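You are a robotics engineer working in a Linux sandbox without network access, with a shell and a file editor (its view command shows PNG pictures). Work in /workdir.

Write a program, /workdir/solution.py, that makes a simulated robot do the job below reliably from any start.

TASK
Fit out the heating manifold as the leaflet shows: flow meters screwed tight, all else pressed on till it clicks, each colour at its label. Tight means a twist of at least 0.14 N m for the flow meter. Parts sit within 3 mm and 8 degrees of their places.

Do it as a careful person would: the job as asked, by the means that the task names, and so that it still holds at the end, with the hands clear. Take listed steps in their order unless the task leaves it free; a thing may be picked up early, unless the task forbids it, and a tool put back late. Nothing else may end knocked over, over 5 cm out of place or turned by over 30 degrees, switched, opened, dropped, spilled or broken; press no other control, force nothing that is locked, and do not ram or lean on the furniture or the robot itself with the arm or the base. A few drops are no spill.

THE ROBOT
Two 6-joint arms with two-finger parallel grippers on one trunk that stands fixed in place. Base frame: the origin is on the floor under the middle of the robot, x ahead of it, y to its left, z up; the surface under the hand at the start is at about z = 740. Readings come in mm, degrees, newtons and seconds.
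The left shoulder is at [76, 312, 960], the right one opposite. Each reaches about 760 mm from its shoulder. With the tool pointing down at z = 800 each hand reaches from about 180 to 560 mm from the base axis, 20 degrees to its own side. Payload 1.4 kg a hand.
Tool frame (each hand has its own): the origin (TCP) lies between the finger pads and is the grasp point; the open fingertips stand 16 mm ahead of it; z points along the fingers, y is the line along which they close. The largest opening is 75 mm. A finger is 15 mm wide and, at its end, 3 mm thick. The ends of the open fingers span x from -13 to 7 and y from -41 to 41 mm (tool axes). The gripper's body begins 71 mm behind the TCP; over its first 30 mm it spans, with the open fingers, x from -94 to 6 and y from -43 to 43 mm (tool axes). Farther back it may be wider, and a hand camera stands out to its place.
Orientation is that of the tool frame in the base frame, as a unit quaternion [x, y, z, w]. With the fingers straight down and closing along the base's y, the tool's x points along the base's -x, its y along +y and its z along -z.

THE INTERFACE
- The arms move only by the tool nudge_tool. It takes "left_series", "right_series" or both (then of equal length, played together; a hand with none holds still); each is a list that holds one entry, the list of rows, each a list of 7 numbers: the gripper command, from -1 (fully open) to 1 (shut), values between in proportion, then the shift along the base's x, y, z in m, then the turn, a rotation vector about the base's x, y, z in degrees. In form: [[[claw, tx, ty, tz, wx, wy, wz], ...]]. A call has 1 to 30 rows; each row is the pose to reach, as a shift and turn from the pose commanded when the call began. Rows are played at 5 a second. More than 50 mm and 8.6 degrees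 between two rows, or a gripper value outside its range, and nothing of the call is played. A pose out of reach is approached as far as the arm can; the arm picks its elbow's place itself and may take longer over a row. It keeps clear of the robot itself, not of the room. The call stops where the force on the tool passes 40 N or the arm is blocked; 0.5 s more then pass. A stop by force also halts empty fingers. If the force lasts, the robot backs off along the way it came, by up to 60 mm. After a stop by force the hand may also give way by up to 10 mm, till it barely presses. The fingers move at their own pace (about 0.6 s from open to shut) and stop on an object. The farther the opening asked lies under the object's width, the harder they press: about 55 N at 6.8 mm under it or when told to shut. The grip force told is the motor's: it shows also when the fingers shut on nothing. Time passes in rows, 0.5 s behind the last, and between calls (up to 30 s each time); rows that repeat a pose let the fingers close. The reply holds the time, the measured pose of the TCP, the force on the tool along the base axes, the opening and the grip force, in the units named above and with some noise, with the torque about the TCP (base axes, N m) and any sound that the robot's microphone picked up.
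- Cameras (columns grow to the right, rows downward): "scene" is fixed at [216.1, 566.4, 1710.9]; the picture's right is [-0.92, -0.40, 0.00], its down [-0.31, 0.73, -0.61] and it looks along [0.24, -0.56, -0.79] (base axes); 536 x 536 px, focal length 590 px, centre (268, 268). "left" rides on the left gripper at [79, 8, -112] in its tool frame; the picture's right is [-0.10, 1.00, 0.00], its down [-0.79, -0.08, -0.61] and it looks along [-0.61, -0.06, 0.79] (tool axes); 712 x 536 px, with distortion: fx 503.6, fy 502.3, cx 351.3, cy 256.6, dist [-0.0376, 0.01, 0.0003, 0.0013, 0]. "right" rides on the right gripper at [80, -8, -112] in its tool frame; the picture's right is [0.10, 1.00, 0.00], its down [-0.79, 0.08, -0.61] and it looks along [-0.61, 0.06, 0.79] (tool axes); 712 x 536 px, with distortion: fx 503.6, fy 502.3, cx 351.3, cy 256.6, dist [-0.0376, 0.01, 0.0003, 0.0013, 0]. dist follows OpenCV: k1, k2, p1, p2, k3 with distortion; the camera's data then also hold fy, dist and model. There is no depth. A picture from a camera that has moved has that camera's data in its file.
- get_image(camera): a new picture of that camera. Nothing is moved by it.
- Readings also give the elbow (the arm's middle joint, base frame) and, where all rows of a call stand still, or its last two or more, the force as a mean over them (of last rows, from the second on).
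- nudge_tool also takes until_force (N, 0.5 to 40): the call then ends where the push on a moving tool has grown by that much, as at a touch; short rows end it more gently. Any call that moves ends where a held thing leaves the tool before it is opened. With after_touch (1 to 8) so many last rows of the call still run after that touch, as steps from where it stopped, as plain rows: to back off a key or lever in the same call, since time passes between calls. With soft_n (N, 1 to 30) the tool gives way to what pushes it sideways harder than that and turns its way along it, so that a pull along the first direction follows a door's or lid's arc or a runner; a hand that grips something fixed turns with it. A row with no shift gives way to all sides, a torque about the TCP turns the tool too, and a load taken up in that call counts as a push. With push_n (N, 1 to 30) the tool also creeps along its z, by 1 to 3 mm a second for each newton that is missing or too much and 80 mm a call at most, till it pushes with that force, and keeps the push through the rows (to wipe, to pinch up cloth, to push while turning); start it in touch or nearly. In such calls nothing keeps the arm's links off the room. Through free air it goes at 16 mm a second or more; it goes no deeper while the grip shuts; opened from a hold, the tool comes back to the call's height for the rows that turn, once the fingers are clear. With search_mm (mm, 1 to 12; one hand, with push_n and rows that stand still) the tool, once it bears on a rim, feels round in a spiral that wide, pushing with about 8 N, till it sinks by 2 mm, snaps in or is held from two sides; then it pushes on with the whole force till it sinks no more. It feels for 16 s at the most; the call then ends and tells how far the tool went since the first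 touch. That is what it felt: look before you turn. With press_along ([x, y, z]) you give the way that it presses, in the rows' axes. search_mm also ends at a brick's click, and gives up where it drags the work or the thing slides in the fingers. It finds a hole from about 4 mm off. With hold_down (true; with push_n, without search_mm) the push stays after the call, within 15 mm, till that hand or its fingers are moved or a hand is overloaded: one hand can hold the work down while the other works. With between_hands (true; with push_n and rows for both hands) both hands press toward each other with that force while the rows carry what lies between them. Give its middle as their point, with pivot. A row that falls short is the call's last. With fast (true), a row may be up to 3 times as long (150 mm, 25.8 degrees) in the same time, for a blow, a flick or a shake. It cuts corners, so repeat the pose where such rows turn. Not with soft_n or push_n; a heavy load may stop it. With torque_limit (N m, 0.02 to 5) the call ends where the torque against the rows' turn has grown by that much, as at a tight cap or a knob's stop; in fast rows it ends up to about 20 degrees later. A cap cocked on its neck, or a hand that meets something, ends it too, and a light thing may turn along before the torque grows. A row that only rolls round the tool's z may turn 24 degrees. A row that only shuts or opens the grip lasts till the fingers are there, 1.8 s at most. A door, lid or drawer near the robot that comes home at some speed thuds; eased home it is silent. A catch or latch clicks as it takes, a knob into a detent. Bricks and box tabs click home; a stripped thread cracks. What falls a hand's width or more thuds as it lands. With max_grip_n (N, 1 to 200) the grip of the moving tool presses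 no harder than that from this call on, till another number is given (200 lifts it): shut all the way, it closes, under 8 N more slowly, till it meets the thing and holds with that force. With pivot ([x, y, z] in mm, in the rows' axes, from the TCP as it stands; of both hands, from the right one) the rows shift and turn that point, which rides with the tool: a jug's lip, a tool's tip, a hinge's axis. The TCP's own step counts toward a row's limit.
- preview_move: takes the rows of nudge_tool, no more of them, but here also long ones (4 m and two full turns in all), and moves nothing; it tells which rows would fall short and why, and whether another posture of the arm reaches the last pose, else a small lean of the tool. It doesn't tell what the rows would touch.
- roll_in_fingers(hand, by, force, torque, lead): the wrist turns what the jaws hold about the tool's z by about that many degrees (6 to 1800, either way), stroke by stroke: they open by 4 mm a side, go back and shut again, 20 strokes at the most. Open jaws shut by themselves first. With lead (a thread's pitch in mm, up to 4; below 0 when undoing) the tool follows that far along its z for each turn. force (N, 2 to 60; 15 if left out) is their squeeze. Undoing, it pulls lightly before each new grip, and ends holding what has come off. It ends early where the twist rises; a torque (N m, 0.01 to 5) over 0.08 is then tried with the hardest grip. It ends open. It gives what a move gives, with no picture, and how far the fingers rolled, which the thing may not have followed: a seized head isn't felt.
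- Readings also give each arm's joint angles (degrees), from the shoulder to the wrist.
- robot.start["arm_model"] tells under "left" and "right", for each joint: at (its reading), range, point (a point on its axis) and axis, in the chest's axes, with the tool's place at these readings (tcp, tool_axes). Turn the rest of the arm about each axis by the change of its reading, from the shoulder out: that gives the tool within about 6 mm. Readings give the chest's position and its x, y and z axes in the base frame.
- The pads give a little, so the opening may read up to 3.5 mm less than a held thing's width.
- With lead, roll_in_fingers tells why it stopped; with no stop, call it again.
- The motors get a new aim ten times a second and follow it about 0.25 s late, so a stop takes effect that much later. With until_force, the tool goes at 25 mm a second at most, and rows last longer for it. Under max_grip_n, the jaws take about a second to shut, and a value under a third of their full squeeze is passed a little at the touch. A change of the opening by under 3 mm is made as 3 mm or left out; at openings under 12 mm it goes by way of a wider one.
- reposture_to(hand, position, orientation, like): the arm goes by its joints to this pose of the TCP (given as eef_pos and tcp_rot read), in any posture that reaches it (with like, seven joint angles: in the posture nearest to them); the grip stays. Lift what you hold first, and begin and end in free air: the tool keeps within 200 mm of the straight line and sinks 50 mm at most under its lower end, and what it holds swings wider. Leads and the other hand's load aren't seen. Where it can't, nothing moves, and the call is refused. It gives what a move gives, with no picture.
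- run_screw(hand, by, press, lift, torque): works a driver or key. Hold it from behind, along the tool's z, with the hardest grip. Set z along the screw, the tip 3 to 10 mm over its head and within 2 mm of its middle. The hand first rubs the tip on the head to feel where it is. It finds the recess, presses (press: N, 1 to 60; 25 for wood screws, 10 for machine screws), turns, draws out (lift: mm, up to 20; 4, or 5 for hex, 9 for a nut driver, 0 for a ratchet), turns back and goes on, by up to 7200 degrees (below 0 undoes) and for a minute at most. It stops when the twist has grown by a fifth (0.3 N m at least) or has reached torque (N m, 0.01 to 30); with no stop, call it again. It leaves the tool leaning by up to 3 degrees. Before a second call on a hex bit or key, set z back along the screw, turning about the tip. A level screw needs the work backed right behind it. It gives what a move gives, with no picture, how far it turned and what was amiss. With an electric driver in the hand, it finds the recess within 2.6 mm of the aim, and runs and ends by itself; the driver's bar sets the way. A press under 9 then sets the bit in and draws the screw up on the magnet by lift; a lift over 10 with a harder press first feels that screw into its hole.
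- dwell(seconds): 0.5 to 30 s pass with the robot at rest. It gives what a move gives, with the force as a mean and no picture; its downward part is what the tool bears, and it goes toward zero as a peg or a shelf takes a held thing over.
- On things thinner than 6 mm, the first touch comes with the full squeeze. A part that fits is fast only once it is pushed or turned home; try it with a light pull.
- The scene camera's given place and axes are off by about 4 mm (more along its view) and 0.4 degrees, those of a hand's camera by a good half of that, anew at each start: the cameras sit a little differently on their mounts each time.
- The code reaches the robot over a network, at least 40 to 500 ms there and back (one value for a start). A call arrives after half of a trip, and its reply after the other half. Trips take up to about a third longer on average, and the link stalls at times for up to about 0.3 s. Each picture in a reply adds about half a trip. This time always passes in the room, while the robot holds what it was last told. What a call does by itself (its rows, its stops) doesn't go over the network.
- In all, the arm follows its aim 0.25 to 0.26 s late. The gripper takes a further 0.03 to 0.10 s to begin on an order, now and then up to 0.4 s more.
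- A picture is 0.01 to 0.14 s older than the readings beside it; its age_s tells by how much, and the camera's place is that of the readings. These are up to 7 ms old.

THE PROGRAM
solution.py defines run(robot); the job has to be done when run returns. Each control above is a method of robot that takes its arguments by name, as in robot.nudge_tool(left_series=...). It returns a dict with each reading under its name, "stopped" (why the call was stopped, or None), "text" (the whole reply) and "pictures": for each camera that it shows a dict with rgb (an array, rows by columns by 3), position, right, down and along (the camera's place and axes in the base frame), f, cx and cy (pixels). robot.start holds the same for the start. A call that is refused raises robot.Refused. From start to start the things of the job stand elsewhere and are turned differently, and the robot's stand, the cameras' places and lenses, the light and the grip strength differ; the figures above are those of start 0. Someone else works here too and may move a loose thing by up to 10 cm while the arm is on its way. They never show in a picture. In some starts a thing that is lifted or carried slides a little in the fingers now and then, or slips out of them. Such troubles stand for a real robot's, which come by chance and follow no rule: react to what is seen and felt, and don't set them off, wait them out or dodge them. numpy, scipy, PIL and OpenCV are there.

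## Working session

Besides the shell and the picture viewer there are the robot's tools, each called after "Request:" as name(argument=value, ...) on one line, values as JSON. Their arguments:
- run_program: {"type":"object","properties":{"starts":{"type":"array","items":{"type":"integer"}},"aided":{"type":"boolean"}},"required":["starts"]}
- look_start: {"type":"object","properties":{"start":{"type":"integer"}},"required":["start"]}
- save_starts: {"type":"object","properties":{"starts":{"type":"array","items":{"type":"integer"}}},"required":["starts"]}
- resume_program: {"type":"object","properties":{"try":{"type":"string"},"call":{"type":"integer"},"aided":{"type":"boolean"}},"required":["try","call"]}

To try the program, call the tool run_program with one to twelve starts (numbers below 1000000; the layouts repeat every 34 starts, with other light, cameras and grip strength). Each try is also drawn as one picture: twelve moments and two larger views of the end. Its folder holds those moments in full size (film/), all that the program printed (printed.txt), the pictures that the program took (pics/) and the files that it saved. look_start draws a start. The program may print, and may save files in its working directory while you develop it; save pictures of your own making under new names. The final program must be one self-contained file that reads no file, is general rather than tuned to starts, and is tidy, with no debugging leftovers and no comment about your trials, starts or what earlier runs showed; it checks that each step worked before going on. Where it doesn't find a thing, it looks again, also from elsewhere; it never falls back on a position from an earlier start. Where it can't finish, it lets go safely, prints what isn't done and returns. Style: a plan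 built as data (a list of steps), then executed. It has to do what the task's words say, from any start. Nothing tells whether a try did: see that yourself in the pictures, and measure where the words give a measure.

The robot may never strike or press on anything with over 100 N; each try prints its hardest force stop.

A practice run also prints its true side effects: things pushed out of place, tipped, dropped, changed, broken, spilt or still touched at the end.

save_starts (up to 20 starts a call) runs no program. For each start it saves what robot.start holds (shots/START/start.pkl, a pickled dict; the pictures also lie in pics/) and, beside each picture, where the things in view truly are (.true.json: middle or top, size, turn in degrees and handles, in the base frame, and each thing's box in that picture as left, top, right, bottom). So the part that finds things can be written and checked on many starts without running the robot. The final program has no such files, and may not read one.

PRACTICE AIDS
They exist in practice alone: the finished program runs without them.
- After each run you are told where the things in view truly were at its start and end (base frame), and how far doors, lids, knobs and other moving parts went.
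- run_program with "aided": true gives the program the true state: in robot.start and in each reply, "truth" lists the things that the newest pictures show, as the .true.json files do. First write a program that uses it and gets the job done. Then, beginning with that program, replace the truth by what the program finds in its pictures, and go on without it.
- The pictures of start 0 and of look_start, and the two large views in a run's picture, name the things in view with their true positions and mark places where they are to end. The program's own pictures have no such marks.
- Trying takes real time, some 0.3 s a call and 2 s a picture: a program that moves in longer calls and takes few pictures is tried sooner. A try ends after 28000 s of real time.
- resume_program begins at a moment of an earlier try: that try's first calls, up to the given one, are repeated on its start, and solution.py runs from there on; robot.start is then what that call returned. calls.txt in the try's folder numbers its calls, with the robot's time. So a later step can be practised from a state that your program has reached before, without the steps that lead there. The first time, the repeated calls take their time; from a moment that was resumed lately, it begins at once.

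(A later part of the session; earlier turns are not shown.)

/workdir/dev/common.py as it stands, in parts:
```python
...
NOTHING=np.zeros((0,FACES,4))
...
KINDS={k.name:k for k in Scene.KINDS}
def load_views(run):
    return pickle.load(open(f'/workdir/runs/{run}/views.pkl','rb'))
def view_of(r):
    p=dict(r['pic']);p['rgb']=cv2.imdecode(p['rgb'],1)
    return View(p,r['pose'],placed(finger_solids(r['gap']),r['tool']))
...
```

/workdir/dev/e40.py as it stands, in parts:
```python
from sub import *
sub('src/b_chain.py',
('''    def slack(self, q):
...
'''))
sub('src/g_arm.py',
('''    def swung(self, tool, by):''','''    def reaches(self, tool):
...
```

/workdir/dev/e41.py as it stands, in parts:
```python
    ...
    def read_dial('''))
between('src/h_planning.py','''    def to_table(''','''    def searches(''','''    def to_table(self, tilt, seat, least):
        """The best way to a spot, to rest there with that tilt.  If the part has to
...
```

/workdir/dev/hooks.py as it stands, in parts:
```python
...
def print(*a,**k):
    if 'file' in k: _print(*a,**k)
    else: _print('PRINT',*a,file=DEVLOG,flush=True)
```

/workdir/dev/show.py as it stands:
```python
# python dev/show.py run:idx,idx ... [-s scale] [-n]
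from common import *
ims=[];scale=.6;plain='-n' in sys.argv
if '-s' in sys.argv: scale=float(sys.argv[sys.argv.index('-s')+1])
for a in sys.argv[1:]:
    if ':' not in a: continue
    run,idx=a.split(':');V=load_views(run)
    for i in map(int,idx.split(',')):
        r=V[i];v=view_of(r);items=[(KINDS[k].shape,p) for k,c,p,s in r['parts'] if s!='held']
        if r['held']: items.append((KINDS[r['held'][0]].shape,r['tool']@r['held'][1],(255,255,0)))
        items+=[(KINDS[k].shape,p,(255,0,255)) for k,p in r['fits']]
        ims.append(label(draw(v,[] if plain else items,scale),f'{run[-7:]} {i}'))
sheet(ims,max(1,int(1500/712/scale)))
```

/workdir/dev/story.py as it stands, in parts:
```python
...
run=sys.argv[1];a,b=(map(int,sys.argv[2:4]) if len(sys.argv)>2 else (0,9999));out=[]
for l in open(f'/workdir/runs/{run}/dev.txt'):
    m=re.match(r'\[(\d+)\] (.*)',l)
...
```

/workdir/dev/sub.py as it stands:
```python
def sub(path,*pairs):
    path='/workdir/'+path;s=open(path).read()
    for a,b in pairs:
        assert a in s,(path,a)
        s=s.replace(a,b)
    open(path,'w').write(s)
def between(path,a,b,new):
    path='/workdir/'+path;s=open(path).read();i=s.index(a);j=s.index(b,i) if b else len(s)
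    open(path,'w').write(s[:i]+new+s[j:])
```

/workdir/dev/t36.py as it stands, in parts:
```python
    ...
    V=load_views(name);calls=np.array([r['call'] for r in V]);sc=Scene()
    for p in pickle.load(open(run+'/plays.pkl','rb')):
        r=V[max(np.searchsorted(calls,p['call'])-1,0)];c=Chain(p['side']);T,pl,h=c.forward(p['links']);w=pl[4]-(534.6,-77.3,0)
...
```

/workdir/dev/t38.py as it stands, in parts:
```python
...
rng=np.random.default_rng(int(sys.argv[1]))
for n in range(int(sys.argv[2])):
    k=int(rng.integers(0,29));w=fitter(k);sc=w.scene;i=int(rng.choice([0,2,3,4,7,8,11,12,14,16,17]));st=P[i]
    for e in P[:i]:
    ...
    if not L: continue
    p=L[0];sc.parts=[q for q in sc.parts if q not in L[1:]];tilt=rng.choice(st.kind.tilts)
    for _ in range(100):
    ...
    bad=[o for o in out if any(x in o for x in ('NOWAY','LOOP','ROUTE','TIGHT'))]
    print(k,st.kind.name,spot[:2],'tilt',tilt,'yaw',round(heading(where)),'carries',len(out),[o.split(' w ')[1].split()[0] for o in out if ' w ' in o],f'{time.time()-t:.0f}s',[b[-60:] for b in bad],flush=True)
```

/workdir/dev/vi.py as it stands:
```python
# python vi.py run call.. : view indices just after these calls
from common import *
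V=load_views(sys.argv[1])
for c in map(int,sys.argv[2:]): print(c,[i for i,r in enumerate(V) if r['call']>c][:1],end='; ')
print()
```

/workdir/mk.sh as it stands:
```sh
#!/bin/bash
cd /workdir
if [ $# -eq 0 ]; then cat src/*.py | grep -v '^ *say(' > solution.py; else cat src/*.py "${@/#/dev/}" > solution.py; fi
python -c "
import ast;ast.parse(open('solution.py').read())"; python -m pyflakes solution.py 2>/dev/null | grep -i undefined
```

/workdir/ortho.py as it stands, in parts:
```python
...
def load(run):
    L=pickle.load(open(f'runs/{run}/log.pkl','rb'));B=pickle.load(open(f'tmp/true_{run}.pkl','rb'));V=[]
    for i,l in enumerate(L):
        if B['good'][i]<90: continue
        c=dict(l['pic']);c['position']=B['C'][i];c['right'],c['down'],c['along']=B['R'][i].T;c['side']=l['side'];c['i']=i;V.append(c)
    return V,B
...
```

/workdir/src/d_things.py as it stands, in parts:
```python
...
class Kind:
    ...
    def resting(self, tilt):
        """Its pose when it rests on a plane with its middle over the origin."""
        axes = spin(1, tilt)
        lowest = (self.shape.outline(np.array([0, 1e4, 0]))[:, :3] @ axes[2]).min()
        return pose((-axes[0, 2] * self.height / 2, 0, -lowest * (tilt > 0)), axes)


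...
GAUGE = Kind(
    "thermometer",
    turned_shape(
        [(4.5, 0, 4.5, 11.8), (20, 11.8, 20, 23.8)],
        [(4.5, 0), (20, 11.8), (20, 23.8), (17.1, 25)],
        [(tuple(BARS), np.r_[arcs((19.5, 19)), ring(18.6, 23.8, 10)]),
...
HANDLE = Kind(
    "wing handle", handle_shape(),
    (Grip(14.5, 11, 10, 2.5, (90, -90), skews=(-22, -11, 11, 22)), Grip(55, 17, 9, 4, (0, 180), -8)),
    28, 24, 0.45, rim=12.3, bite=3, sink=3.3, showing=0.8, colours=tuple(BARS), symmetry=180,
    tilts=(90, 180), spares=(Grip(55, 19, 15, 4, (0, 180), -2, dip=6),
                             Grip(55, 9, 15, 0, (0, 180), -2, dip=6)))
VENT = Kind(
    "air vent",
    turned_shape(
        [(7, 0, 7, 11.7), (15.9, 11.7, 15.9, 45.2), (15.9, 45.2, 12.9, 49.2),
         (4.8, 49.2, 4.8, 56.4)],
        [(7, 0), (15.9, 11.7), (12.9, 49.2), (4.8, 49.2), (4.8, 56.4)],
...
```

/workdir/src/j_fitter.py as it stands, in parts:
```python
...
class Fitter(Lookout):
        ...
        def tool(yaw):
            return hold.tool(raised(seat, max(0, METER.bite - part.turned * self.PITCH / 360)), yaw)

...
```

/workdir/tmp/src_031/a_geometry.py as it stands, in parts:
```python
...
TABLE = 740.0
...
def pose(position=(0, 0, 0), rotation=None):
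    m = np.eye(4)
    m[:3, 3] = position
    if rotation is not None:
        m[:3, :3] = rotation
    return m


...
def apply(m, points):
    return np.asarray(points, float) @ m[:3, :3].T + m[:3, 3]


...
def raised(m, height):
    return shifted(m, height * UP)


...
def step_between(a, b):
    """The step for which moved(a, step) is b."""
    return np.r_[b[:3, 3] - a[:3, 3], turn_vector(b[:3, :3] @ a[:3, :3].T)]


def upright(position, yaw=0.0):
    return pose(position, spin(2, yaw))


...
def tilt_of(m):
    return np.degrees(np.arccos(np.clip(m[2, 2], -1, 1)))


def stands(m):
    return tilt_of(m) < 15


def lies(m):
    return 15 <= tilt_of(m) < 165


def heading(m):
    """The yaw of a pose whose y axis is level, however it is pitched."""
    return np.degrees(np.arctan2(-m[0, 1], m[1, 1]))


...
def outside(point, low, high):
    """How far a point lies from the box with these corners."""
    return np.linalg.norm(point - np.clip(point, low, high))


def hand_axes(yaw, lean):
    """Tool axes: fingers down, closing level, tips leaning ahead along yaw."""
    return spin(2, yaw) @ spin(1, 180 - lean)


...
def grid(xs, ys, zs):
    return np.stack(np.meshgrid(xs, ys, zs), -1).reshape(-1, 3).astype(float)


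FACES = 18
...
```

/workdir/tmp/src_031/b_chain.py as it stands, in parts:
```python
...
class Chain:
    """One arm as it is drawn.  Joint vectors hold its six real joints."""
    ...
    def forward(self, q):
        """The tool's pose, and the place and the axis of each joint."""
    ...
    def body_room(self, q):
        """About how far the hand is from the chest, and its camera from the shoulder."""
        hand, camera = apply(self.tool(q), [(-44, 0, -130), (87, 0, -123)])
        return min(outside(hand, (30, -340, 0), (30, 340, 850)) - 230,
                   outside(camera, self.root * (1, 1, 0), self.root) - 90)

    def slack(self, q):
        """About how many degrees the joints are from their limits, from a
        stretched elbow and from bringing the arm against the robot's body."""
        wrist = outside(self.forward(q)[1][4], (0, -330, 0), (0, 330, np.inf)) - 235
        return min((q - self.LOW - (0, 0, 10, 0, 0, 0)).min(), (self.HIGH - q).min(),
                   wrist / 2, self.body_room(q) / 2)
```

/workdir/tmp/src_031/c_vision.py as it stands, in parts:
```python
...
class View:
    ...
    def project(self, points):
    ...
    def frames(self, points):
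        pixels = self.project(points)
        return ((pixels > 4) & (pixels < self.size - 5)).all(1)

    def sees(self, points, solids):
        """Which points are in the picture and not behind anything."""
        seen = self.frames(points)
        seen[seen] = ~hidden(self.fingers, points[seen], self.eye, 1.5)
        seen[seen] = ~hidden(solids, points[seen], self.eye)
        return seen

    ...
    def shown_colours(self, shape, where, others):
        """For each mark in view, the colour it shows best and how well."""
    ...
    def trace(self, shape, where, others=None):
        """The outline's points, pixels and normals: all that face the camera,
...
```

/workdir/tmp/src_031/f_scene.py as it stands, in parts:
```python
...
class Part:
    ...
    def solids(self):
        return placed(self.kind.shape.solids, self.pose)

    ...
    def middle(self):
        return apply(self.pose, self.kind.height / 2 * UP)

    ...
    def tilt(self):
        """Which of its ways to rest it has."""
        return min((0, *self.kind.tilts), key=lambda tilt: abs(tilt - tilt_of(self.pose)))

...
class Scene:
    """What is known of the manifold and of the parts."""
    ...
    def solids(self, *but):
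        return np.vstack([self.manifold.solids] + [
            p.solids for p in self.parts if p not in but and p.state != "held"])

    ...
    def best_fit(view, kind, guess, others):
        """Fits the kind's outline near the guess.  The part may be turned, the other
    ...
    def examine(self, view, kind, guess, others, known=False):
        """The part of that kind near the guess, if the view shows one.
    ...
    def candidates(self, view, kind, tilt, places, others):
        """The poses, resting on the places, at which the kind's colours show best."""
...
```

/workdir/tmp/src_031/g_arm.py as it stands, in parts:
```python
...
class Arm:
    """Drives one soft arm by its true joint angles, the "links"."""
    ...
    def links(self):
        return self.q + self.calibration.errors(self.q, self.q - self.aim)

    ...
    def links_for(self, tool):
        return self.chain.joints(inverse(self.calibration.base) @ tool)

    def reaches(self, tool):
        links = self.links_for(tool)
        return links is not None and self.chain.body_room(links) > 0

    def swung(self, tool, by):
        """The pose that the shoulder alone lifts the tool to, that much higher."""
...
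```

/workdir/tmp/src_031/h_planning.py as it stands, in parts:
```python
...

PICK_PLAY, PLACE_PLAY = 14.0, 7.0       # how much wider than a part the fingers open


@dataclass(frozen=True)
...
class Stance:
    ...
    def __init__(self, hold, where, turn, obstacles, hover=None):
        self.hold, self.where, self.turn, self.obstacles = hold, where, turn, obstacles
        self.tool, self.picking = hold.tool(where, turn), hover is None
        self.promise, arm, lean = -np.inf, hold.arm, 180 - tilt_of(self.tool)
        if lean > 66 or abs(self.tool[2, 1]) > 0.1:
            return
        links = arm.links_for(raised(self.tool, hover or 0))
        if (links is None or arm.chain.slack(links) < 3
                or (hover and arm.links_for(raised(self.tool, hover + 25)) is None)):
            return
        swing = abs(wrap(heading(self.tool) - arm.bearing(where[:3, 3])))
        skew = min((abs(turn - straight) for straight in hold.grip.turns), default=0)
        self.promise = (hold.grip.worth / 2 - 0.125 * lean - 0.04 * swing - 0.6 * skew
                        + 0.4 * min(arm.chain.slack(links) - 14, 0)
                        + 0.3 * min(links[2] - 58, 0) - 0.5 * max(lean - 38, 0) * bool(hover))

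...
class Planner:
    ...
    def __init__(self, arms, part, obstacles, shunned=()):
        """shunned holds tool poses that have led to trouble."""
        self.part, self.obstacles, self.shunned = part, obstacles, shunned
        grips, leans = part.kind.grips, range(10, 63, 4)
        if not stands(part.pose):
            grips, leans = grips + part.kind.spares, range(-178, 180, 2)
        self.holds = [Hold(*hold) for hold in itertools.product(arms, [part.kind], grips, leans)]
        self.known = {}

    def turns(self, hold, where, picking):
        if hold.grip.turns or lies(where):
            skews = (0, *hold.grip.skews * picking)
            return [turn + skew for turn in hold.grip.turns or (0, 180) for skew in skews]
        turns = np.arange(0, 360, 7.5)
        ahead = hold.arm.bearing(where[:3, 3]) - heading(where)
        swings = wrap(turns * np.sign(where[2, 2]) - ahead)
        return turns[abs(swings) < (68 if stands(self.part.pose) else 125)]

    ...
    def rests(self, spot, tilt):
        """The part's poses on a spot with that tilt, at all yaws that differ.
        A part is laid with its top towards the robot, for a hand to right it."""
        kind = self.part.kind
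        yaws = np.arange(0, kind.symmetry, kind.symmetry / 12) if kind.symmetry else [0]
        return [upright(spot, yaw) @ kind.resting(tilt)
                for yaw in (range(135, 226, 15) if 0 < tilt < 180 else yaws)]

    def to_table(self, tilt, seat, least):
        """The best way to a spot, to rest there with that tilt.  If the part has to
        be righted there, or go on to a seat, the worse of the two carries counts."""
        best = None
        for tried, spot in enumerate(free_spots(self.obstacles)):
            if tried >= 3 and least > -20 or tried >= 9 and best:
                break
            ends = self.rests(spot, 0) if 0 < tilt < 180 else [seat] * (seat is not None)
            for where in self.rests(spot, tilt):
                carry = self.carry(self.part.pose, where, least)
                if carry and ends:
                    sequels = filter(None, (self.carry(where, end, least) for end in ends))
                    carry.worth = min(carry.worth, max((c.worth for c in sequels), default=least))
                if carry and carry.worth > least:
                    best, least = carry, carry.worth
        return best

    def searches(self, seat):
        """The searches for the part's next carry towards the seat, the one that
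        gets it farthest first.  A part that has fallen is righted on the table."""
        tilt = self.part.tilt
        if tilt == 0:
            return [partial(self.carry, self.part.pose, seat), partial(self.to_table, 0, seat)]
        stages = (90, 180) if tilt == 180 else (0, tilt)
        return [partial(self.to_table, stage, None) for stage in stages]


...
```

```bash
cd /workdir/dev; cat > e44.py <<'EOF'
from sub import *
sub('src/h_planning.py',
('''        kind = self.part.kind
        yaws = np.arange(0, kind.symmetry, kind.symmetry / 12) if kind.symmetry else [0]
        return [upright(spot, yaw) @ kind.resting(tilt)
                for yaw in (range(135, 226, 15) if 0 < tilt < 180 else yaws)]
''','''        kind, now = self.part.kind, self.part.pose
        if 0 < tilt < 180:
            yaws = range(135, 226, 15) if lies(now) else range(0, 360, 15)
        elif kind is HANDLE or kind.symmetry and stands(now):
            yaws = np.arange(0, kind.symmetry, kind.symmetry / 12)
        else:
            yaws = [0]
        return [upright(spot, yaw) @ kind.resting(tilt) for yaw in yaws]
'''),
('''        """The part's poses on a spot with that tilt, at all yaws that differ.
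        A part is laid with its top towards the robot, for a hand to right it."""''',
'''        """The part's poses on a spot with that tilt, at all yaws that matter.
        A lying part is turned with its top to the robot, for a hand to right it."""'''),
('''        """The best way to a spot, to rest there with that tilt.  If the part has to
        be righted there, or go on to a seat, the worse of the two carries counts."""
        best = None
''','''        """The best way to a spot, to rest there with that tilt.  If that is only to
        get at it better, the worse of this carry and the next one counts."""
        best = None
'''),
('''            ends = self.rests(spot, 0) if 0 < tilt < 180 else [seat] * (seat is not None)
''','''            ends = [seat] * (seat is not None)
            if tilt == self.part.tilt > 0:
                ends = self.rests(spot, self.next_tilt)
'''),
('''        tilt = self.part.tilt
        if tilt == 0:
            return [partial(self.carry, self.part.pose, seat), partial(self.to_table, 0, seat)]
        stages = (90, 180) if tilt == 180 else (0, tilt)
        return [partial(self.to_table, stage, None) for stage in stages]
''','''        if self.part.tilt == 0:
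            return [partial(self.carry, self.part.pose, seat), partial(self.to_table, 0, seat)]
        return [partial(self.to_table, tilt, None) for tilt in (self.next_tilt, self.part.tilt)]
'''),
('''        self.known = {}

''','''        self.next_tilt = 90 if part.tilt == 180 else 0
        self.known = {}

'''),
('''        if hold.grip.turns or lies(where):
''','''        if not lies(where) and abs(abs(hold.lean) - tilt_of(where)) > STEEPEST + 15:
            return []
        if hold.grip.turns or lies(where):
'''),
('''        if lean > 66 or''','''        if lean > STEEPEST or'''),
('''PICK_PLAY, PLACE_PLAY = 14.0, 7.0       # how much wider than a part the fingers open
''','''PICK_PLAY, PLACE_PLAY = 14.0, 7.0       # how much wider than a part the fingers open
STEEPEST = 66.0                         # the most that the hand leans
'''))
sub('src/h_planning.py',('> STEEPEST + 15','> FLATTEST + 15'),('lean > STEEPEST','lean > FLATTEST'),('STEEPEST = 66.0 ','FLATTEST = 66.0 '))
sub('src/g_arm.py',('''        links = self.links_for(tool)
        links[1] +=''','''        links = self.links_for(tool)
        if links is None:
            return raised(tool, by)
        links[1] +='''))
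sub('dev/t38.py',("i=int(rng.choice([0,2,3,4,7,8,11,12,14,16,17]))","i=int(rng.choice(eval(sys.argv[3])))"),("tilt=rng.choice(st.kind.tilts)","tilt=rng.choice(st.kind.tilts) if len(sys.argv)<5 else int(sys.argv[4])"),("[o.split(' w ')[1].split()[0] for","['L'*('LUMP' in o)+o.split(' w ')[1].split()[0]+o.split(' to ')[1].split(']')[1].split()[0] for"))
EOF
python e44.py; export OMP_NUM_THREADS=1; timeout 420 python t38.py 3 8 [12,13] 180 > ../tmp/r1.txt 2>&1 & timeout 420 python t38.py 4 14 [4,8,14,15] 180 > ../tmp/r2.txt 2>&1; wait; cat ../tmp/r1.txt ../tmp/r2.txt | cut -c1-190; ./log.sh 032_start192 1176 1180 220
```

```text
23 thermometer [-32. 539.] tilt 180 yaw -82 carries 4 ['-17.0t90', '-14.7t90', '-14.7t0', '-9.5t0'] 36s []
13 thermometer [ 53. 298.] tilt 180 yaw -89 carries 4 ['-19.5t90', '-14.7t90', '-14.7t0', '-9.5t0'] 30s []
9 thermometer [ 19. 288.] tilt 180 yaw -54 carries 4 ['-18.9t90', '-14.7t90', '-14.7t0', '-4.6t0'] 30s []
17 thermometer [-147.  509.] tilt 180 yaw -13 carries 4 ['-15.5t90', '-14.7t90', '-14.7t0', '-9.5t0'] 32s []
27 thermometer [-88. 465.] tilt 180 yaw 34 carries 4 ['-16.2t90', '-14.7t90', '-14.7t0', '-4.6t0'] 37s []
8 thermometer [  8. 441.] tilt 180 yaw -92 carries 4 ['-17.4t90', '-14.7t90', '-14.7t0', '-4.6t0'] 38s []
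3 thermometer [-198.  481.] tilt 180 yaw -150 carries 4 ['-14.6t90', '-14.7t90', '-14.7t0', '-4.6t0'] 38s []
20 thermometer [ 16. 474.] tilt 180 yaw -175 carries 4 ['-17.5t90', '-14.7t90', '-14.7t0', '-9.5t0'] 32s []
21 wing handle [ -94. -279.] tilt 180 yaw 29 carries 4 ['-17.8t90', '-17.0t90', '-17.0t0', '-8.9t0'] 49s []
13 wing handle [ -39. -449.] tilt 180 yaw 63 carries 5 ['-16.7t180', '-16.7t90', '-17.0t90', '-17.0t0', '-21.6t0'] 82s []
19 wing handle [-100. -408.] tilt 180 yaw 172 carries 4 ['-17.1t90', '-17.0t90', '-17.0t0', '-8.9t0'] 50s []
26 valve head [  58. -250.] tilt 180 yaw 64 carries 3 ['-18.8t90', '-18.1t0', '-12.1t0'] 18s []
13 wing handle [ -85. -453.] tilt 180 yaw -120 carries 5 ['-16.7t180', '-16.7t90', '-17.0t90', '-17.0t0', '-21.6t0'] 93s []
2 lock collar [-116. -247.] tilt 180 yaw -180 carries 4 ['-19.2t90', '-14.2t90', '-14.2t0', '-5.8t0'] 52s []
10 wing handle [ -31. -574.] tilt 180 yaw -172 carries 4 ['-18.2t90', '-17.0t90', '-17.0t0', '-8.9t0'] 49s []
[1178] CARRY press on the blue wing handle at the return bar blue wing handle [-175.0 177.0 747.0] t90 l g55/19 lean 56 -135>-30 steep w -21.3 to [-150.0 170.0] t0
[1179] Traceback (most recent call last):
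[1179] real time 14985.0 cpu 9794.1
```

```bash
cd /workdir/dev; cat > t44.py <<'EOF'
from common import *
np.set_printoptions(precision=0)
for d in sorted(glob.glob('/workdir/runs/0[23]*')):
    if not os.path.exists(d+'/plays.pkl'): continue
    body=[int(l[1:l.index(']')]) for l in open(d+'/dev.txt') if '>>' in l and "robot's body" in l]
    if not body: continue
    P=pickle.load(open(d+'/plays.pkl','rb'))
    for c in body[:4]:
        p=[p for p in P if p['call']<c][-1];ch=Chain(p['side']);q=p['aims'][-1];T,pl,_=ch.forward(q);T2,pl2,_=ch.forward(p['q'])
        print(d[-12:],c,p['side'][0],p['who'],'q',p['q'],'room',round(ch.body_room(p['q'])),round(ch.body_room(q)),'slack',round(ch.slack(p['q'])),round(ch.slack(q)),'wrist',pl2[3],pl2[4],'hand',apply(T2,(-44,0,-130)),'tcp',T2[:3,3])
EOF
python t44.py | cut -c1-220
```

```text
/022_start35 118 r follow q [ 61.  12. 132.  -4. 105.  13.] room 4 -14 slack -12 -14 wrist [ 189.  -65. 1054.] [212. -24. 997.] hand [231.  -9. 970.] tcp [276.  23. 845.]
/022_start35 137 r follow q [ 59.  -1. 144.   7. 123.  36.] room -8 -27 slack -23 -24 wrist [ 169. -119. 1065.] [ 189.  -87. 1001.] hand [214. -84. 975.] tcp [272. -82. 850.]
s/028_start1 315 r follow q [  3. -13. 141.  44.  91.  11.] room -3 -24 slack -2 -12 wrist [ 251. -289. 1114.] [ 262. -288. 1041.] hand [ 267. -289. 1005.] tcp [ 244. -285.  870.]
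s/028_start1 318 r follow q [  3. -13. 141.  43.  90.  10.] room -4 9 slack -2 3 wrist [ 251. -291. 1114.] [ 262. -291. 1041.] hand [ 268. -290. 1005.] tcp [ 244. -283.  870.]
s/028_start1 321 r follow q [  3. -13. 141.  43.  90.  10.] room -3 -13 slack -2 -6 wrist [ 250. -290. 1114.] [ 262. -290. 1041.] hand [ 268. -290. 1005.] tcp [ 245. -283.  870.]
s/028_start1 466 r follow q [ 50.   3. 154. -23.  94.  -1.] room -4 -20 slack -10 -13 wrist [ 180. -158. 1024.] [ 215. -117.  973.] hand [234. -99. 948.] tcp [283. -56. 828.]
031_start184 893 l follow q [59. 39. 97. 34. 98. 58.] room 27 24 slack 13 12 wrist [ 263.  -43. 1030.] [269. -53. 957.] hand [277. -56. 922.] tcp [259. -65. 786.]
032_start141 132 l follow q [ 58.  21. 118.  16. 121.  41.] room 33 21 slack 4 3 wrist [ 227.   28. 1061.] [243.   2. 994.] hand [266.   0. 966.] tcp [315.   3. 838.]
032_start141 135 l follow q [ 61.  31. 101.  39. 130.  70.] room 38 23 slack 6 4 wrist [ 242.  -32. 1070.] [247. -43. 997.] hand [270. -36. 970.] tcp [318. -16. 843.]
```

```bash
cd /workdir/dev; cat > t45.py <<'EOF'
from common import *
np.set_printoptions(precision=0)
OK=[]
for d in sorted(glob.glob('/workdir/runs/0[23]*')):
    if not os.path.exists(d+'/plays.pkl'): continue
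    body=[int(l[1:l.index(']')]) for l in open(d+'/dev.txt') if '>>' in l and "robot's body" in l]
    P=pickle.load(open(d+'/plays.pkl','rb'))
    for p in P:
        if not p['stop']:
            ch=Chain(p['side'])
            for q in p['aims'][::2]: OK.append(apply(ch.tool(q),[(87,0,-123),(-44,0,-130)]).ravel())
    for c in body[:4]:
        p=[p for p in P if p['call']<c][-1];ch=Chain(p['side']);T=ch.tool(p['q']);T1=ch.tool(p['aims'][-1])
        print(d[-12:],c,p['side'][0],'cam',apply(T,(87,0,-123)),'goal cam',apply(T1,(87,0,-123)),'hand',apply(T,(-44,0,-130)),'head',round(heading(T)),'lean',round(180-tilt_of(T)))
OK=np.array(OK)
for name,A in (('cam',OK[:,:3]),('hand',OK[:,3:])):
  print(name)
  for z in range(800,1050,50):
    print(z,*[f"{A[(abs(A[:,2]-z-25)<25)&(abs(abs(A[:,1])-y-25)<25),0].min(initial=999):5.0f}" for y in range(0,400,50)])
EOF
python t45.py | cut -c1-220
```

```text
/022_start35 118 r cam [165. -74. 878.] goal cam [161. -76. 846.] hand [231.  -9. 970.] head 42 lean 42
/022_start35 137 r cam [ 127. -109.  880.] goal cam [ 127. -105.  844.] hand [214. -84. 975.] head 11 lean 44
s/028_start1 315 r cam [ 140. -271.  978.] goal cam [ 125. -316.  902.] hand [ 267. -289. 1005.] head -8 lean 9
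s/028_start1 318 r cam [ 140. -273.  978.] goal cam [ 183. -418.  888.] hand [ 268. -290. 1005.] head -7 lean 9
s/028_start1 321 r cam [ 140. -273.  977.] goal cam [ 125. -258.  901.] hand [ 268. -290. 1005.] head -7 lean 9
s/028_start1 466 r cam [ 182. -166.  848.] goal cam [ 172. -170.  823.] hand [234. -99. 948.] head 48 lean 47
031_start184 893 l cam [150. -55. 889.] goal cam [151. -50. 872.] hand [277. -56. 922.] head -1 lean 12
032_start141 132 l cam [172.  23. 878.] goal cam [169.  23. 853.] hand [266.   0. 966.] head -9 lean 39
032_start141 135 l cam [176. -51. 879.] goal cam [172. -48. 850.] hand [270. -36. 970.] head 13 lean 41
cam
800   185   195   181   183   186   200   197   194
850   120   165   127   176   170   147   161   162
900   120   137   130   163   173   147   181   196
950   134   138   141   139   182   166   171   144
1000   120   119   132   140   138    95   118   140
hand
800   286   270   280   329   312   999   999   433
850   269   248   245   305   327   277   305   329
900   232   240   220   259   253   256   268   288
950   223   214   220   274   253   256   255   263
1000   228   227   219   262   268   275   262   266
```

```bash
cd /workdir/dev; cat > exp18.py <<'EOF'

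import re
def run(robot):
    arm=Arm(robot,'left');ch=arm.chain;start=ch.tool(arm.q);out=open('probe.txt','w')
    for yaw,lean in ((0,35),(-40,35),(0,10)):
      for y in (0,100,180,240,300,380,460):
        for z in (800,830,860,890):
            ax=hand_axes(yaw+(20 if y>350 else 0),lean);rows=[];xs=list(range(260,90,-8))
            for x in xs:
                T=pose(np.array([x,y,z])-ax@(87,0,-123),ax);s=step_between(start,T);rows.append([-1,*(s[:3]/1000),*s[3:]])
            try: t=robot.preview_move(left_series=[rows])['text']
            except robot.Refused as e: t='REFUSED '+str(e)
            print(yaw,lean,y,z,repr(t),file=out,flush=True)
EOF
cd ..; ./mk.sh hooks.py exp18.py
```

```text
(no output)
```

Request:
run_program(starts=[0])

```text
start 0: the program ran to its end; ended at 15 s after 84 calls; force stops 0; side effects: none; picture: runs/033_start0/film.png
truly, at the start (base frame, mm): flow meter middle [422.0, 259.0, 777.0], turned -80.0 degrees; flow meter middle [483.0, 270.0, 777.0], turned -80.0 degrees; flow meter middle [544.0, 280.0, 777.0], turned -80.0 degrees; flow meter middle [606.0, 291.0, 777.0], turned -80.0 degrees; lock collar middle [400.0, -180.0, 750.0], turned -90.0 degrees; lock collar middle [424.0, -331.0, 750.0], turned -72.0 degrees; lock collar middle [683.0, -230.0, 750.0], turned -86.0 degrees; lock collar middle [538.0, -306.0, 750.0], turned -100.0 degrees; valve head middle [583.0, -385.0, 766.0], turned -91.0 degrees; valve head middle [334.0, -349.0, 766.0], turned -51.0 degrees; valve head middle [752.0, -348.0, 766.0], turned -75.0 degrees; valve head middle [515.0, -382.0, 766.0], turned -92.0 degrees; pipe thermometer middle [412.0, 319.0, 759.0], turned -80.0 degrees; pipe thermometer middle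 [473.0, 329.0, 759.0], turned -80.0 degrees; wing handle middle [464.0, -430.0, 752.0], turned -82.0 degrees; wing handle middle [513.0, -481.0, 752.0], turned -79.0 degrees
truly, at the end (base frame, mm): flow meter middle [422.0, 259.0, 777.0], turned -80.0 degrees; flow meter middle [483.0, 270.0, 777.0], turned -80.0 degrees; flow meter middle [544.0, 280.0, 777.0], turned -80.0 degrees; flow meter middle [606.0, 291.0, 777.0], turned -80.0 degrees; lock collar middle [400.0, -180.0, 750.0], turned -90.0 degrees; lock collar middle [424.0, -331.0, 750.0], turned -72.0 degrees; lock collar middle [683.0, -230.0, 750.0], turned -86.0 degrees; lock collar middle [538.0, -306.0, 750.0], turned -100.0 degrees; valve head middle [583.0, -385.0, 766.0], turned -91.0 degrees; valve head middle [334.0, -349.0, 766.0], turned -51.0 degrees; valve head middle [752.0, -348.0, 766.0], turned -75.0 degrees; valve head middle [515.0, -382.0, 766.0], turned -92.0 degrees; pipe thermometer middle [412.0, 319.0, 759.0], turned -80.0 degrees; pipe thermometer middle [473.0, 329.0, 759.0], turned -80.0 degrees; wing handle middle [464.0, -430.0, 752.0], turned -82.0 degrees; wing handle middle [513.0, -481.0, 752.0], turned -79.0 degrees
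```

```bash
cd /workdir/runs/033_start0; sed -n '1p;14p' probe.txt | cut -c1-700
```

```text
0 35 0 800 "left hand would fall short: row 12, 13, 14, 15, 16, 17, 18, 19, 20, 21, 22 (row 12: the arm would meet the robot's body; short by 4.0 mm and 0.0 degrees; no clear posture reaches the last pose from here)"
0 35 240 830 "left hand would fall short: row 12, 13, 14, 15, 16, 17, 18, 19, 20, 21, 22 (row 12: the arm would meet the robot's body; short by 5.0 mm and 0.0 degrees; no clear posture reaches the last pose from here; it does with the tool turned by [0.0, 30.0, 0.0] degrees about the base axes)"
```

```bash
cd /workdir/runs/033_start0; python - <<'EOF'
import re
R={}
for l in open('probe.txt'):
    a=l.split()[:4];m=re.search(r"\(row (\d+): (.*?); short by ([\d.]+)",l)
    v='   -' if not m else f"{260-8*(int(m[1])-1)+float(m[3]):3.0f}"+('b' if 'body' in m[2] else '?')
    R.setdefault((a[0],a[1],a[3]),[]).append(v)
print('y=0,100,180,240,300,380,460')
for k,v in R.items(): print(k,*v)
EOF
```

```text
y=0,100,180,240,300,380,460
('0', '35', '800') 176b 175b 176b 176b 176b 181b    -
('0', '35', '830') 177b 177b 177b 177b 177b 181b    -
('0', '35', '860') 177b 177b 177b 177b 177b 181b    -
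('0', '35', '890')    -    -    - 112b 116b 104b    -
('-40', '35', '800') 173b 173b 173b 173b 173b 175b  95b
('-40', '35', '830') 174b 173b 173b 174b 174b 176b    -
('-40', '35', '860') 174b 173b 173b 174b 174b 176b    -
('-40', '35', '890') 104b 104b 104b 110b 113b  99b    -
('0', '10', '800') 179b 179b 179b 180b 180b 183b    -
('0', '10', '830') 179b 179b 180b 180b 180b 183b    -
('0', '10', '860') 179b 179b 179b 179b 180b 181b    -
('0', '10', '890')    -    -    - 112b 119b 101b    -
```

```bash
cd /workdir/dev; python - <<'EOF'
from sub import *
sub('src/b_chain.py',('''        return min(outside(hand, (30, -340, 0), (30, 340, 850)) - 230,
''','''        chest = (0, -400, 0), (153, 400, 858)
        return min(outside(hand, *chest) - 85, outside(camera, *chest) - 30,
'''),('''"""About how far the hand is from the chest, and its camera from the shoulder."""''','''"""About how far the hand and its camera are from the chest and the shoulder."""'''))
EOF
export OMP_NUM_THREADS=1; (python testplan.py $(seq 0 2 32) > ../tmp/planC0.txt 2>&1 &) ; cat > t46.py <<'EOF'
from common import *
import time
def where(run,pt,a,b):
    V=load_views(run)
    for i,r in enumerate(V):
        if a<=r['call']<=b:
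            v=view_of(r);u=v.project(np.array([pt],float))[0]
            if v.frames(np.array([pt],float))[0] and v.sees(np.array([pt],float),NOTHING)[0]: print(i,r['side'][0],u.round(),round(np.linalg.norm(v.eye-pt)),end=' | ')
    print()
np.set_printoptions(precision=0)
where('032_start147',(-281,286,752),90,230);where('032_start141',(48,-253,756),950,1030)
EOF
python t46.py
```

```text
28 l [323.  42.] 333 | 34 r [387. 313.] 542 | 
189 r [344. 103.] 349 | 190 r [331.  98.] 346 | 191 r [350. 110.] 350 | 192 r [332. 162.] 378 | 193 r [350.  94.] 265 | 194 r [341. 102.] 264 | 195 r [353. 102.] 266 | 196 r [295.  37.] 324 | 197 r [422. 189.] 395 | 199 r [297. 228.] 432 | 201 r [175. 189.] 422 | 202 r [355.  89.] 267 | 203 r [343.  98.] 266 | 204 r [354.  99.] 265 | 205 r [484. 216.] 427 | 208 r [102. 166.] 431 | 
```

```bash
cd /workdir/dev; python vi.py 032_start147 90 110 ; python show.py 032_start147:26,27,28,29 032_start141:189,190,193,194 -s 0.5 -n
```

```text
90 [27]; 110 [31]; 
```

View /workdir/tmp/a.png

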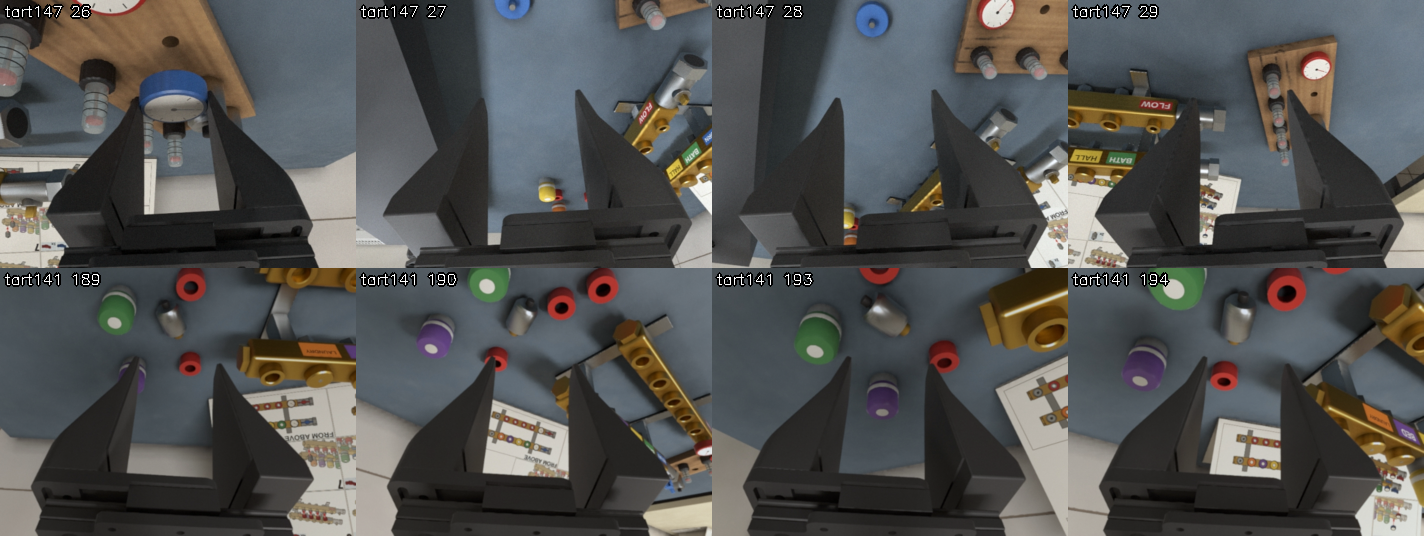

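```bash
cd /workdir/dev; cat > t47.py <<'EOF'
from common import *
np.set_printoptions(precision=2)
def why(run,i,kind,pt,tilt):
    r=load_views(run)[i];sc=Scene();sc.parts=[Part(KINDS[k],c,p,s) for k,c,p,s in r['parts'] if s!='held'];v=view_of(r)
    print(run[-3:],i,'known',[(str(p),p.tilt) for p in sc.parts if np.linalg.norm(p.middle[:2]-pt)<30],end=' ')
    places=grid(np.arange(-21,22,3.5)+pt[0],np.arange(-21,22,3.5)+pt[1],TABLE);others=sc.solids(*[p for p in sc.parts if p.state=='loose']);G=sc.candidates(v,kind,tilt,places,others);print(len(G),'guesses')
    oth=np.vstack([others,[[(0,0,1,0.5-TABLE)]*FACES]]);out=[]
    for g in G:
        f=sc.best_fit(v,kind,g,oth);sh=v.shown_colours(kind.shape,f.pose,oth);e=sc.examine(v,kind,g,others)
        out.append((f.support,f'   {apply(f.pose,(0,0,kind.height/2)).round()} tilt {tilt_of(f.pose):.0f} head {heading(f.pose):.0f} sup {f.support:.2f} n {f.count}/{len(v.trace(kind.shape,f.pose)[0])} {[(k,round(float(a),2),b) for k,(a,b) in sh.items()]} {e and round(e.clearness,2)}'))
    for o in sorted(out)[::-1][:2]: print(o[1])
if __name__=='__main__':
    why('032_start147',28,GAUGE,(-281,286),180)
    for i in (189,190,191,193,194,195): why('032_start141',i,VENT,(48,-253),90)
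EOF
python t47.py; sed -n '/^COLOURS/,/^class View/p' ../src/c_vision.py | head -90
```

```text
147 28 known [] 4 guesses
   [-283.00  285.00  751.00] tilt 180 head -0 sup 0.78 n 103/109 [(0, 1.0, 'blue'), (2, 1.0, 'blue')] 0.9
   [-281.00  273.00  752.00] tilt 180 head -0 sup 0.13 n 109/109 [(0, 1.0, 'blue'), (2, 0.5, 'blue')] None
141 189 known [('lock collar', 0)] 150 guesses
   [  48.00 -253.00  756.00] tilt 90 head -159 sup 0.31 n 124/124 [(0, 1.0, 'metal'), (1, 0.08, 'brass'), (2, 1.0, 'black')] None
   [  52.00 -257.00  755.00] tilt 90 head -151 sup 0.30 n 122/122 [(0, 1.0, 'metal'), (1, 0.22, 'brass'), (2, 1.0, 'black')] None
141 190 known [('lock collar', 0)] 150 guesses
   [  48.00 -252.00  755.00] tilt 90 head -159 sup 0.53 n 123/123 [(0, 1.0, 'metal'), (1, 0.09, 'brass'), (2, 1.0, 'black')] None
   [  48.00 -252.00  755.00] tilt 90 head -159 sup 0.53 n 123/123 [(0, 1.0, 'metal'), (1, 0.09, 'brass'), (2, 1.0, 'black')] None
141 191 known [('lock collar', 0)] 150 guesses
   [  48.00 -253.00  756.00] tilt 90 head -158 sup 0.38 n 129/129 [(0, 1.0, 'metal'), (1, 0.81, 'brass'), (2, 1.0, 'black')] None
   [  48.00 -253.00  756.00] tilt 90 head -158 sup 0.38 n 129/129 [(0, 1.0, 'metal'), (1, 0.8, 'brass'), (2, 1.0, 'black')] None
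141 193 known [('lock collar', 0), ('air vent', 90)] 150 guesses
   [  46.00 -254.00  757.00] tilt 88 head -159 sup 0.38 n 125/125 [(0, 1.0, 'metal'), (1, 0.5, 'brass'), (2, 1.0, 'black')] None
   [  46.00 -254.00  757.00] tilt 88 head -159 sup 0.38 n 125/125 [(0, 1.0, 'metal'), (1, 0.5, 'brass'), (2, 1.0, 'black')] None
141 194 known [('lock collar', 0), ('air vent', 90)] 150 guesses
   [  48.00 -253.00  756.00] tilt 90 head -159 sup 0.52 n 119/119 [(0, 1.0, 'metal'), (1, 0.0, 'brass'), (2, 0.75, 'black')] None
   [  48.00 -253.00  756.00] tilt 90 head -159 sup 0.52 n 119/119 [(0, 1.0, 'metal'), (1, 0.0, 'brass'), (2, 0.76, 'black')] None
141 195 known [('lock collar', 0), ('air vent', 90)] 150 guesses
   [  49.00 -253.00  755.00] tilt 90 head -159 sup 0.42 n 123/123 [(0, 1.0, 'metal'), (1, 0.07, 'brass'), (2, 1.0, 'black')] None
   [  48.00 -253.00  755.00] tilt 90 head -160 sup 0.40 n 123/123 [(0, 1.0, 'metal'), (1, 0.04, 'brass'), (2, 1.0, 'black')] None
COLOURS = {
    "red": ((340, 372), (0.42, 1), (25, 999), ANY),
    "pink": ((335, 380), (0.14, 0.7), (60, 999), ANY),
    "orange": ((14, 35), (0.5, 1), (60, 999), ANY),
    "yellow": ((38, 64), (0.48, 1), (60, 999), ANY),
    "green": ((85, 160), (0.28, 1), (30, 999), ANY),
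    "blue": ((198, 236), (0.42, 1), (30, 999), ANY),
    "purple": ((250, 305), (0.28, 1), (30, 999), ANY),
    "brass": ((22, 62), (0.45, 1), (20, 999), ANY),
    "white": (ANY, (0, 0.22), (80, 999), (0.95, 9)),
    "grey": (ANY, (0, 0.38), (55, 999), (0.8, 9)),
    "metal": (ANY, (0, 0.2), (40, 999), ANY),
    "tan": ((10, 70), (0, 0.38), (40, 999), ANY),
    "black": (ANY, (0, 0.55), (0, 110), (0, 0.75)),
}


@dataclass
class Shape:
    """What a thing looks like and what room it takes, in its own frame."""
    edges: np.ndarray       # rows of a point and the way the edge runs there
    cones: list             # (r0, z0, r1, z1), whose sides show as outlines
    solids: np.ndarray
    marks: list             # (colour names, points that show one of them)
    flanks: list = None     # the marks that serve when it has fallen over
    piece: tuple = None     # the size of the pieces that a large thing is sought in

    def outline(self, eye):
        rows = [self.edges]
        bearing, far = np.arctan2(eye[1], eye[0]), np.hypot(eye[0], eye[1])
        for r0, z0, r1, z1 in self.cones:
            cosine = (r0 + (r1 - r0) * (eye[2] - z0) / (z1 - z0)) / far
            if abs(cosine) < 0.95:
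                for a in bearing + np.array([1, -1]) * np.arccos(cosine):
                    way = np.array([np.cos(a), np.sin(a), 0])
                    rows.append(line(r0 * way + z0 * UP, r1 * way + z1 * UP))
        return np.vstack(rows)

    def spots(self, rotation, places, eye):
        """Each mark's names, and its points for the thing at each place.
        The marks of a round thing are turned so that their x faces the eye."""
        axes, marks = rotation.T, self.marks if stands(rotation) else self.flanks
        if self.cones:
            side = unit(np.cross(axes[2], eye - places))
            axes = np.stack(np.broadcast_arrays(np.cross(side, axes[2]), side, axes[2]), 1)
        return [(names, places[:, None] + points @ axes) for names, points in marks]


def arcs(*rings):
    """Points on the near side of rings, each given as (radius, z)."""
    return np.vstack([ring(radius, z, 12)[[-2, -1, 0, 1, 2]] for radius, z in rings])


def line(start, end, pitch=2.0):
    start, end = np.array(start, float), np.array(end, float)
    count = max(1, int(np.linalg.norm(end - start) / pitch))
    along = (np.arange(count)[:, None] + 0.75) / (count + 0.5)
    return np.c_[start + along * (end - start),
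                 np.tile(unit(end - start), (count, 1))]


def loop(corners, pitch=2.0):
    return np.vstack([line(a, b, pitch)
                      for a, b in zip(corners, np.roll(corners, -1, 0))])


def circle(radius, z, x=0.0, y=0.0, pitch=2.5):
    ways = ring(1, 0, max(8, int(2 * np.pi * radius / pitch)))
    return np.c_[ways * radius + (x, y, z), np.cross(UP, ways)]


def freedom(shifts, turns, axes=np.eye(3)):
    """How far a guessed pose may be off along and about the axes, as columns of steps."""
    return np.kron(np.eye(2), axes) * (*shifts, *turns)


@dataclass
class Fit:
    pose: np.ndarray
    support: float = 0.0            # how much of the outline was found, 0 to 1
    count: int = 0                  # how many of its points were in view
    stray: float = 0.0              # how far from the guess, in its freedoms
    information: np.ndarray = None  # what the picture tells about the step


class View:
```

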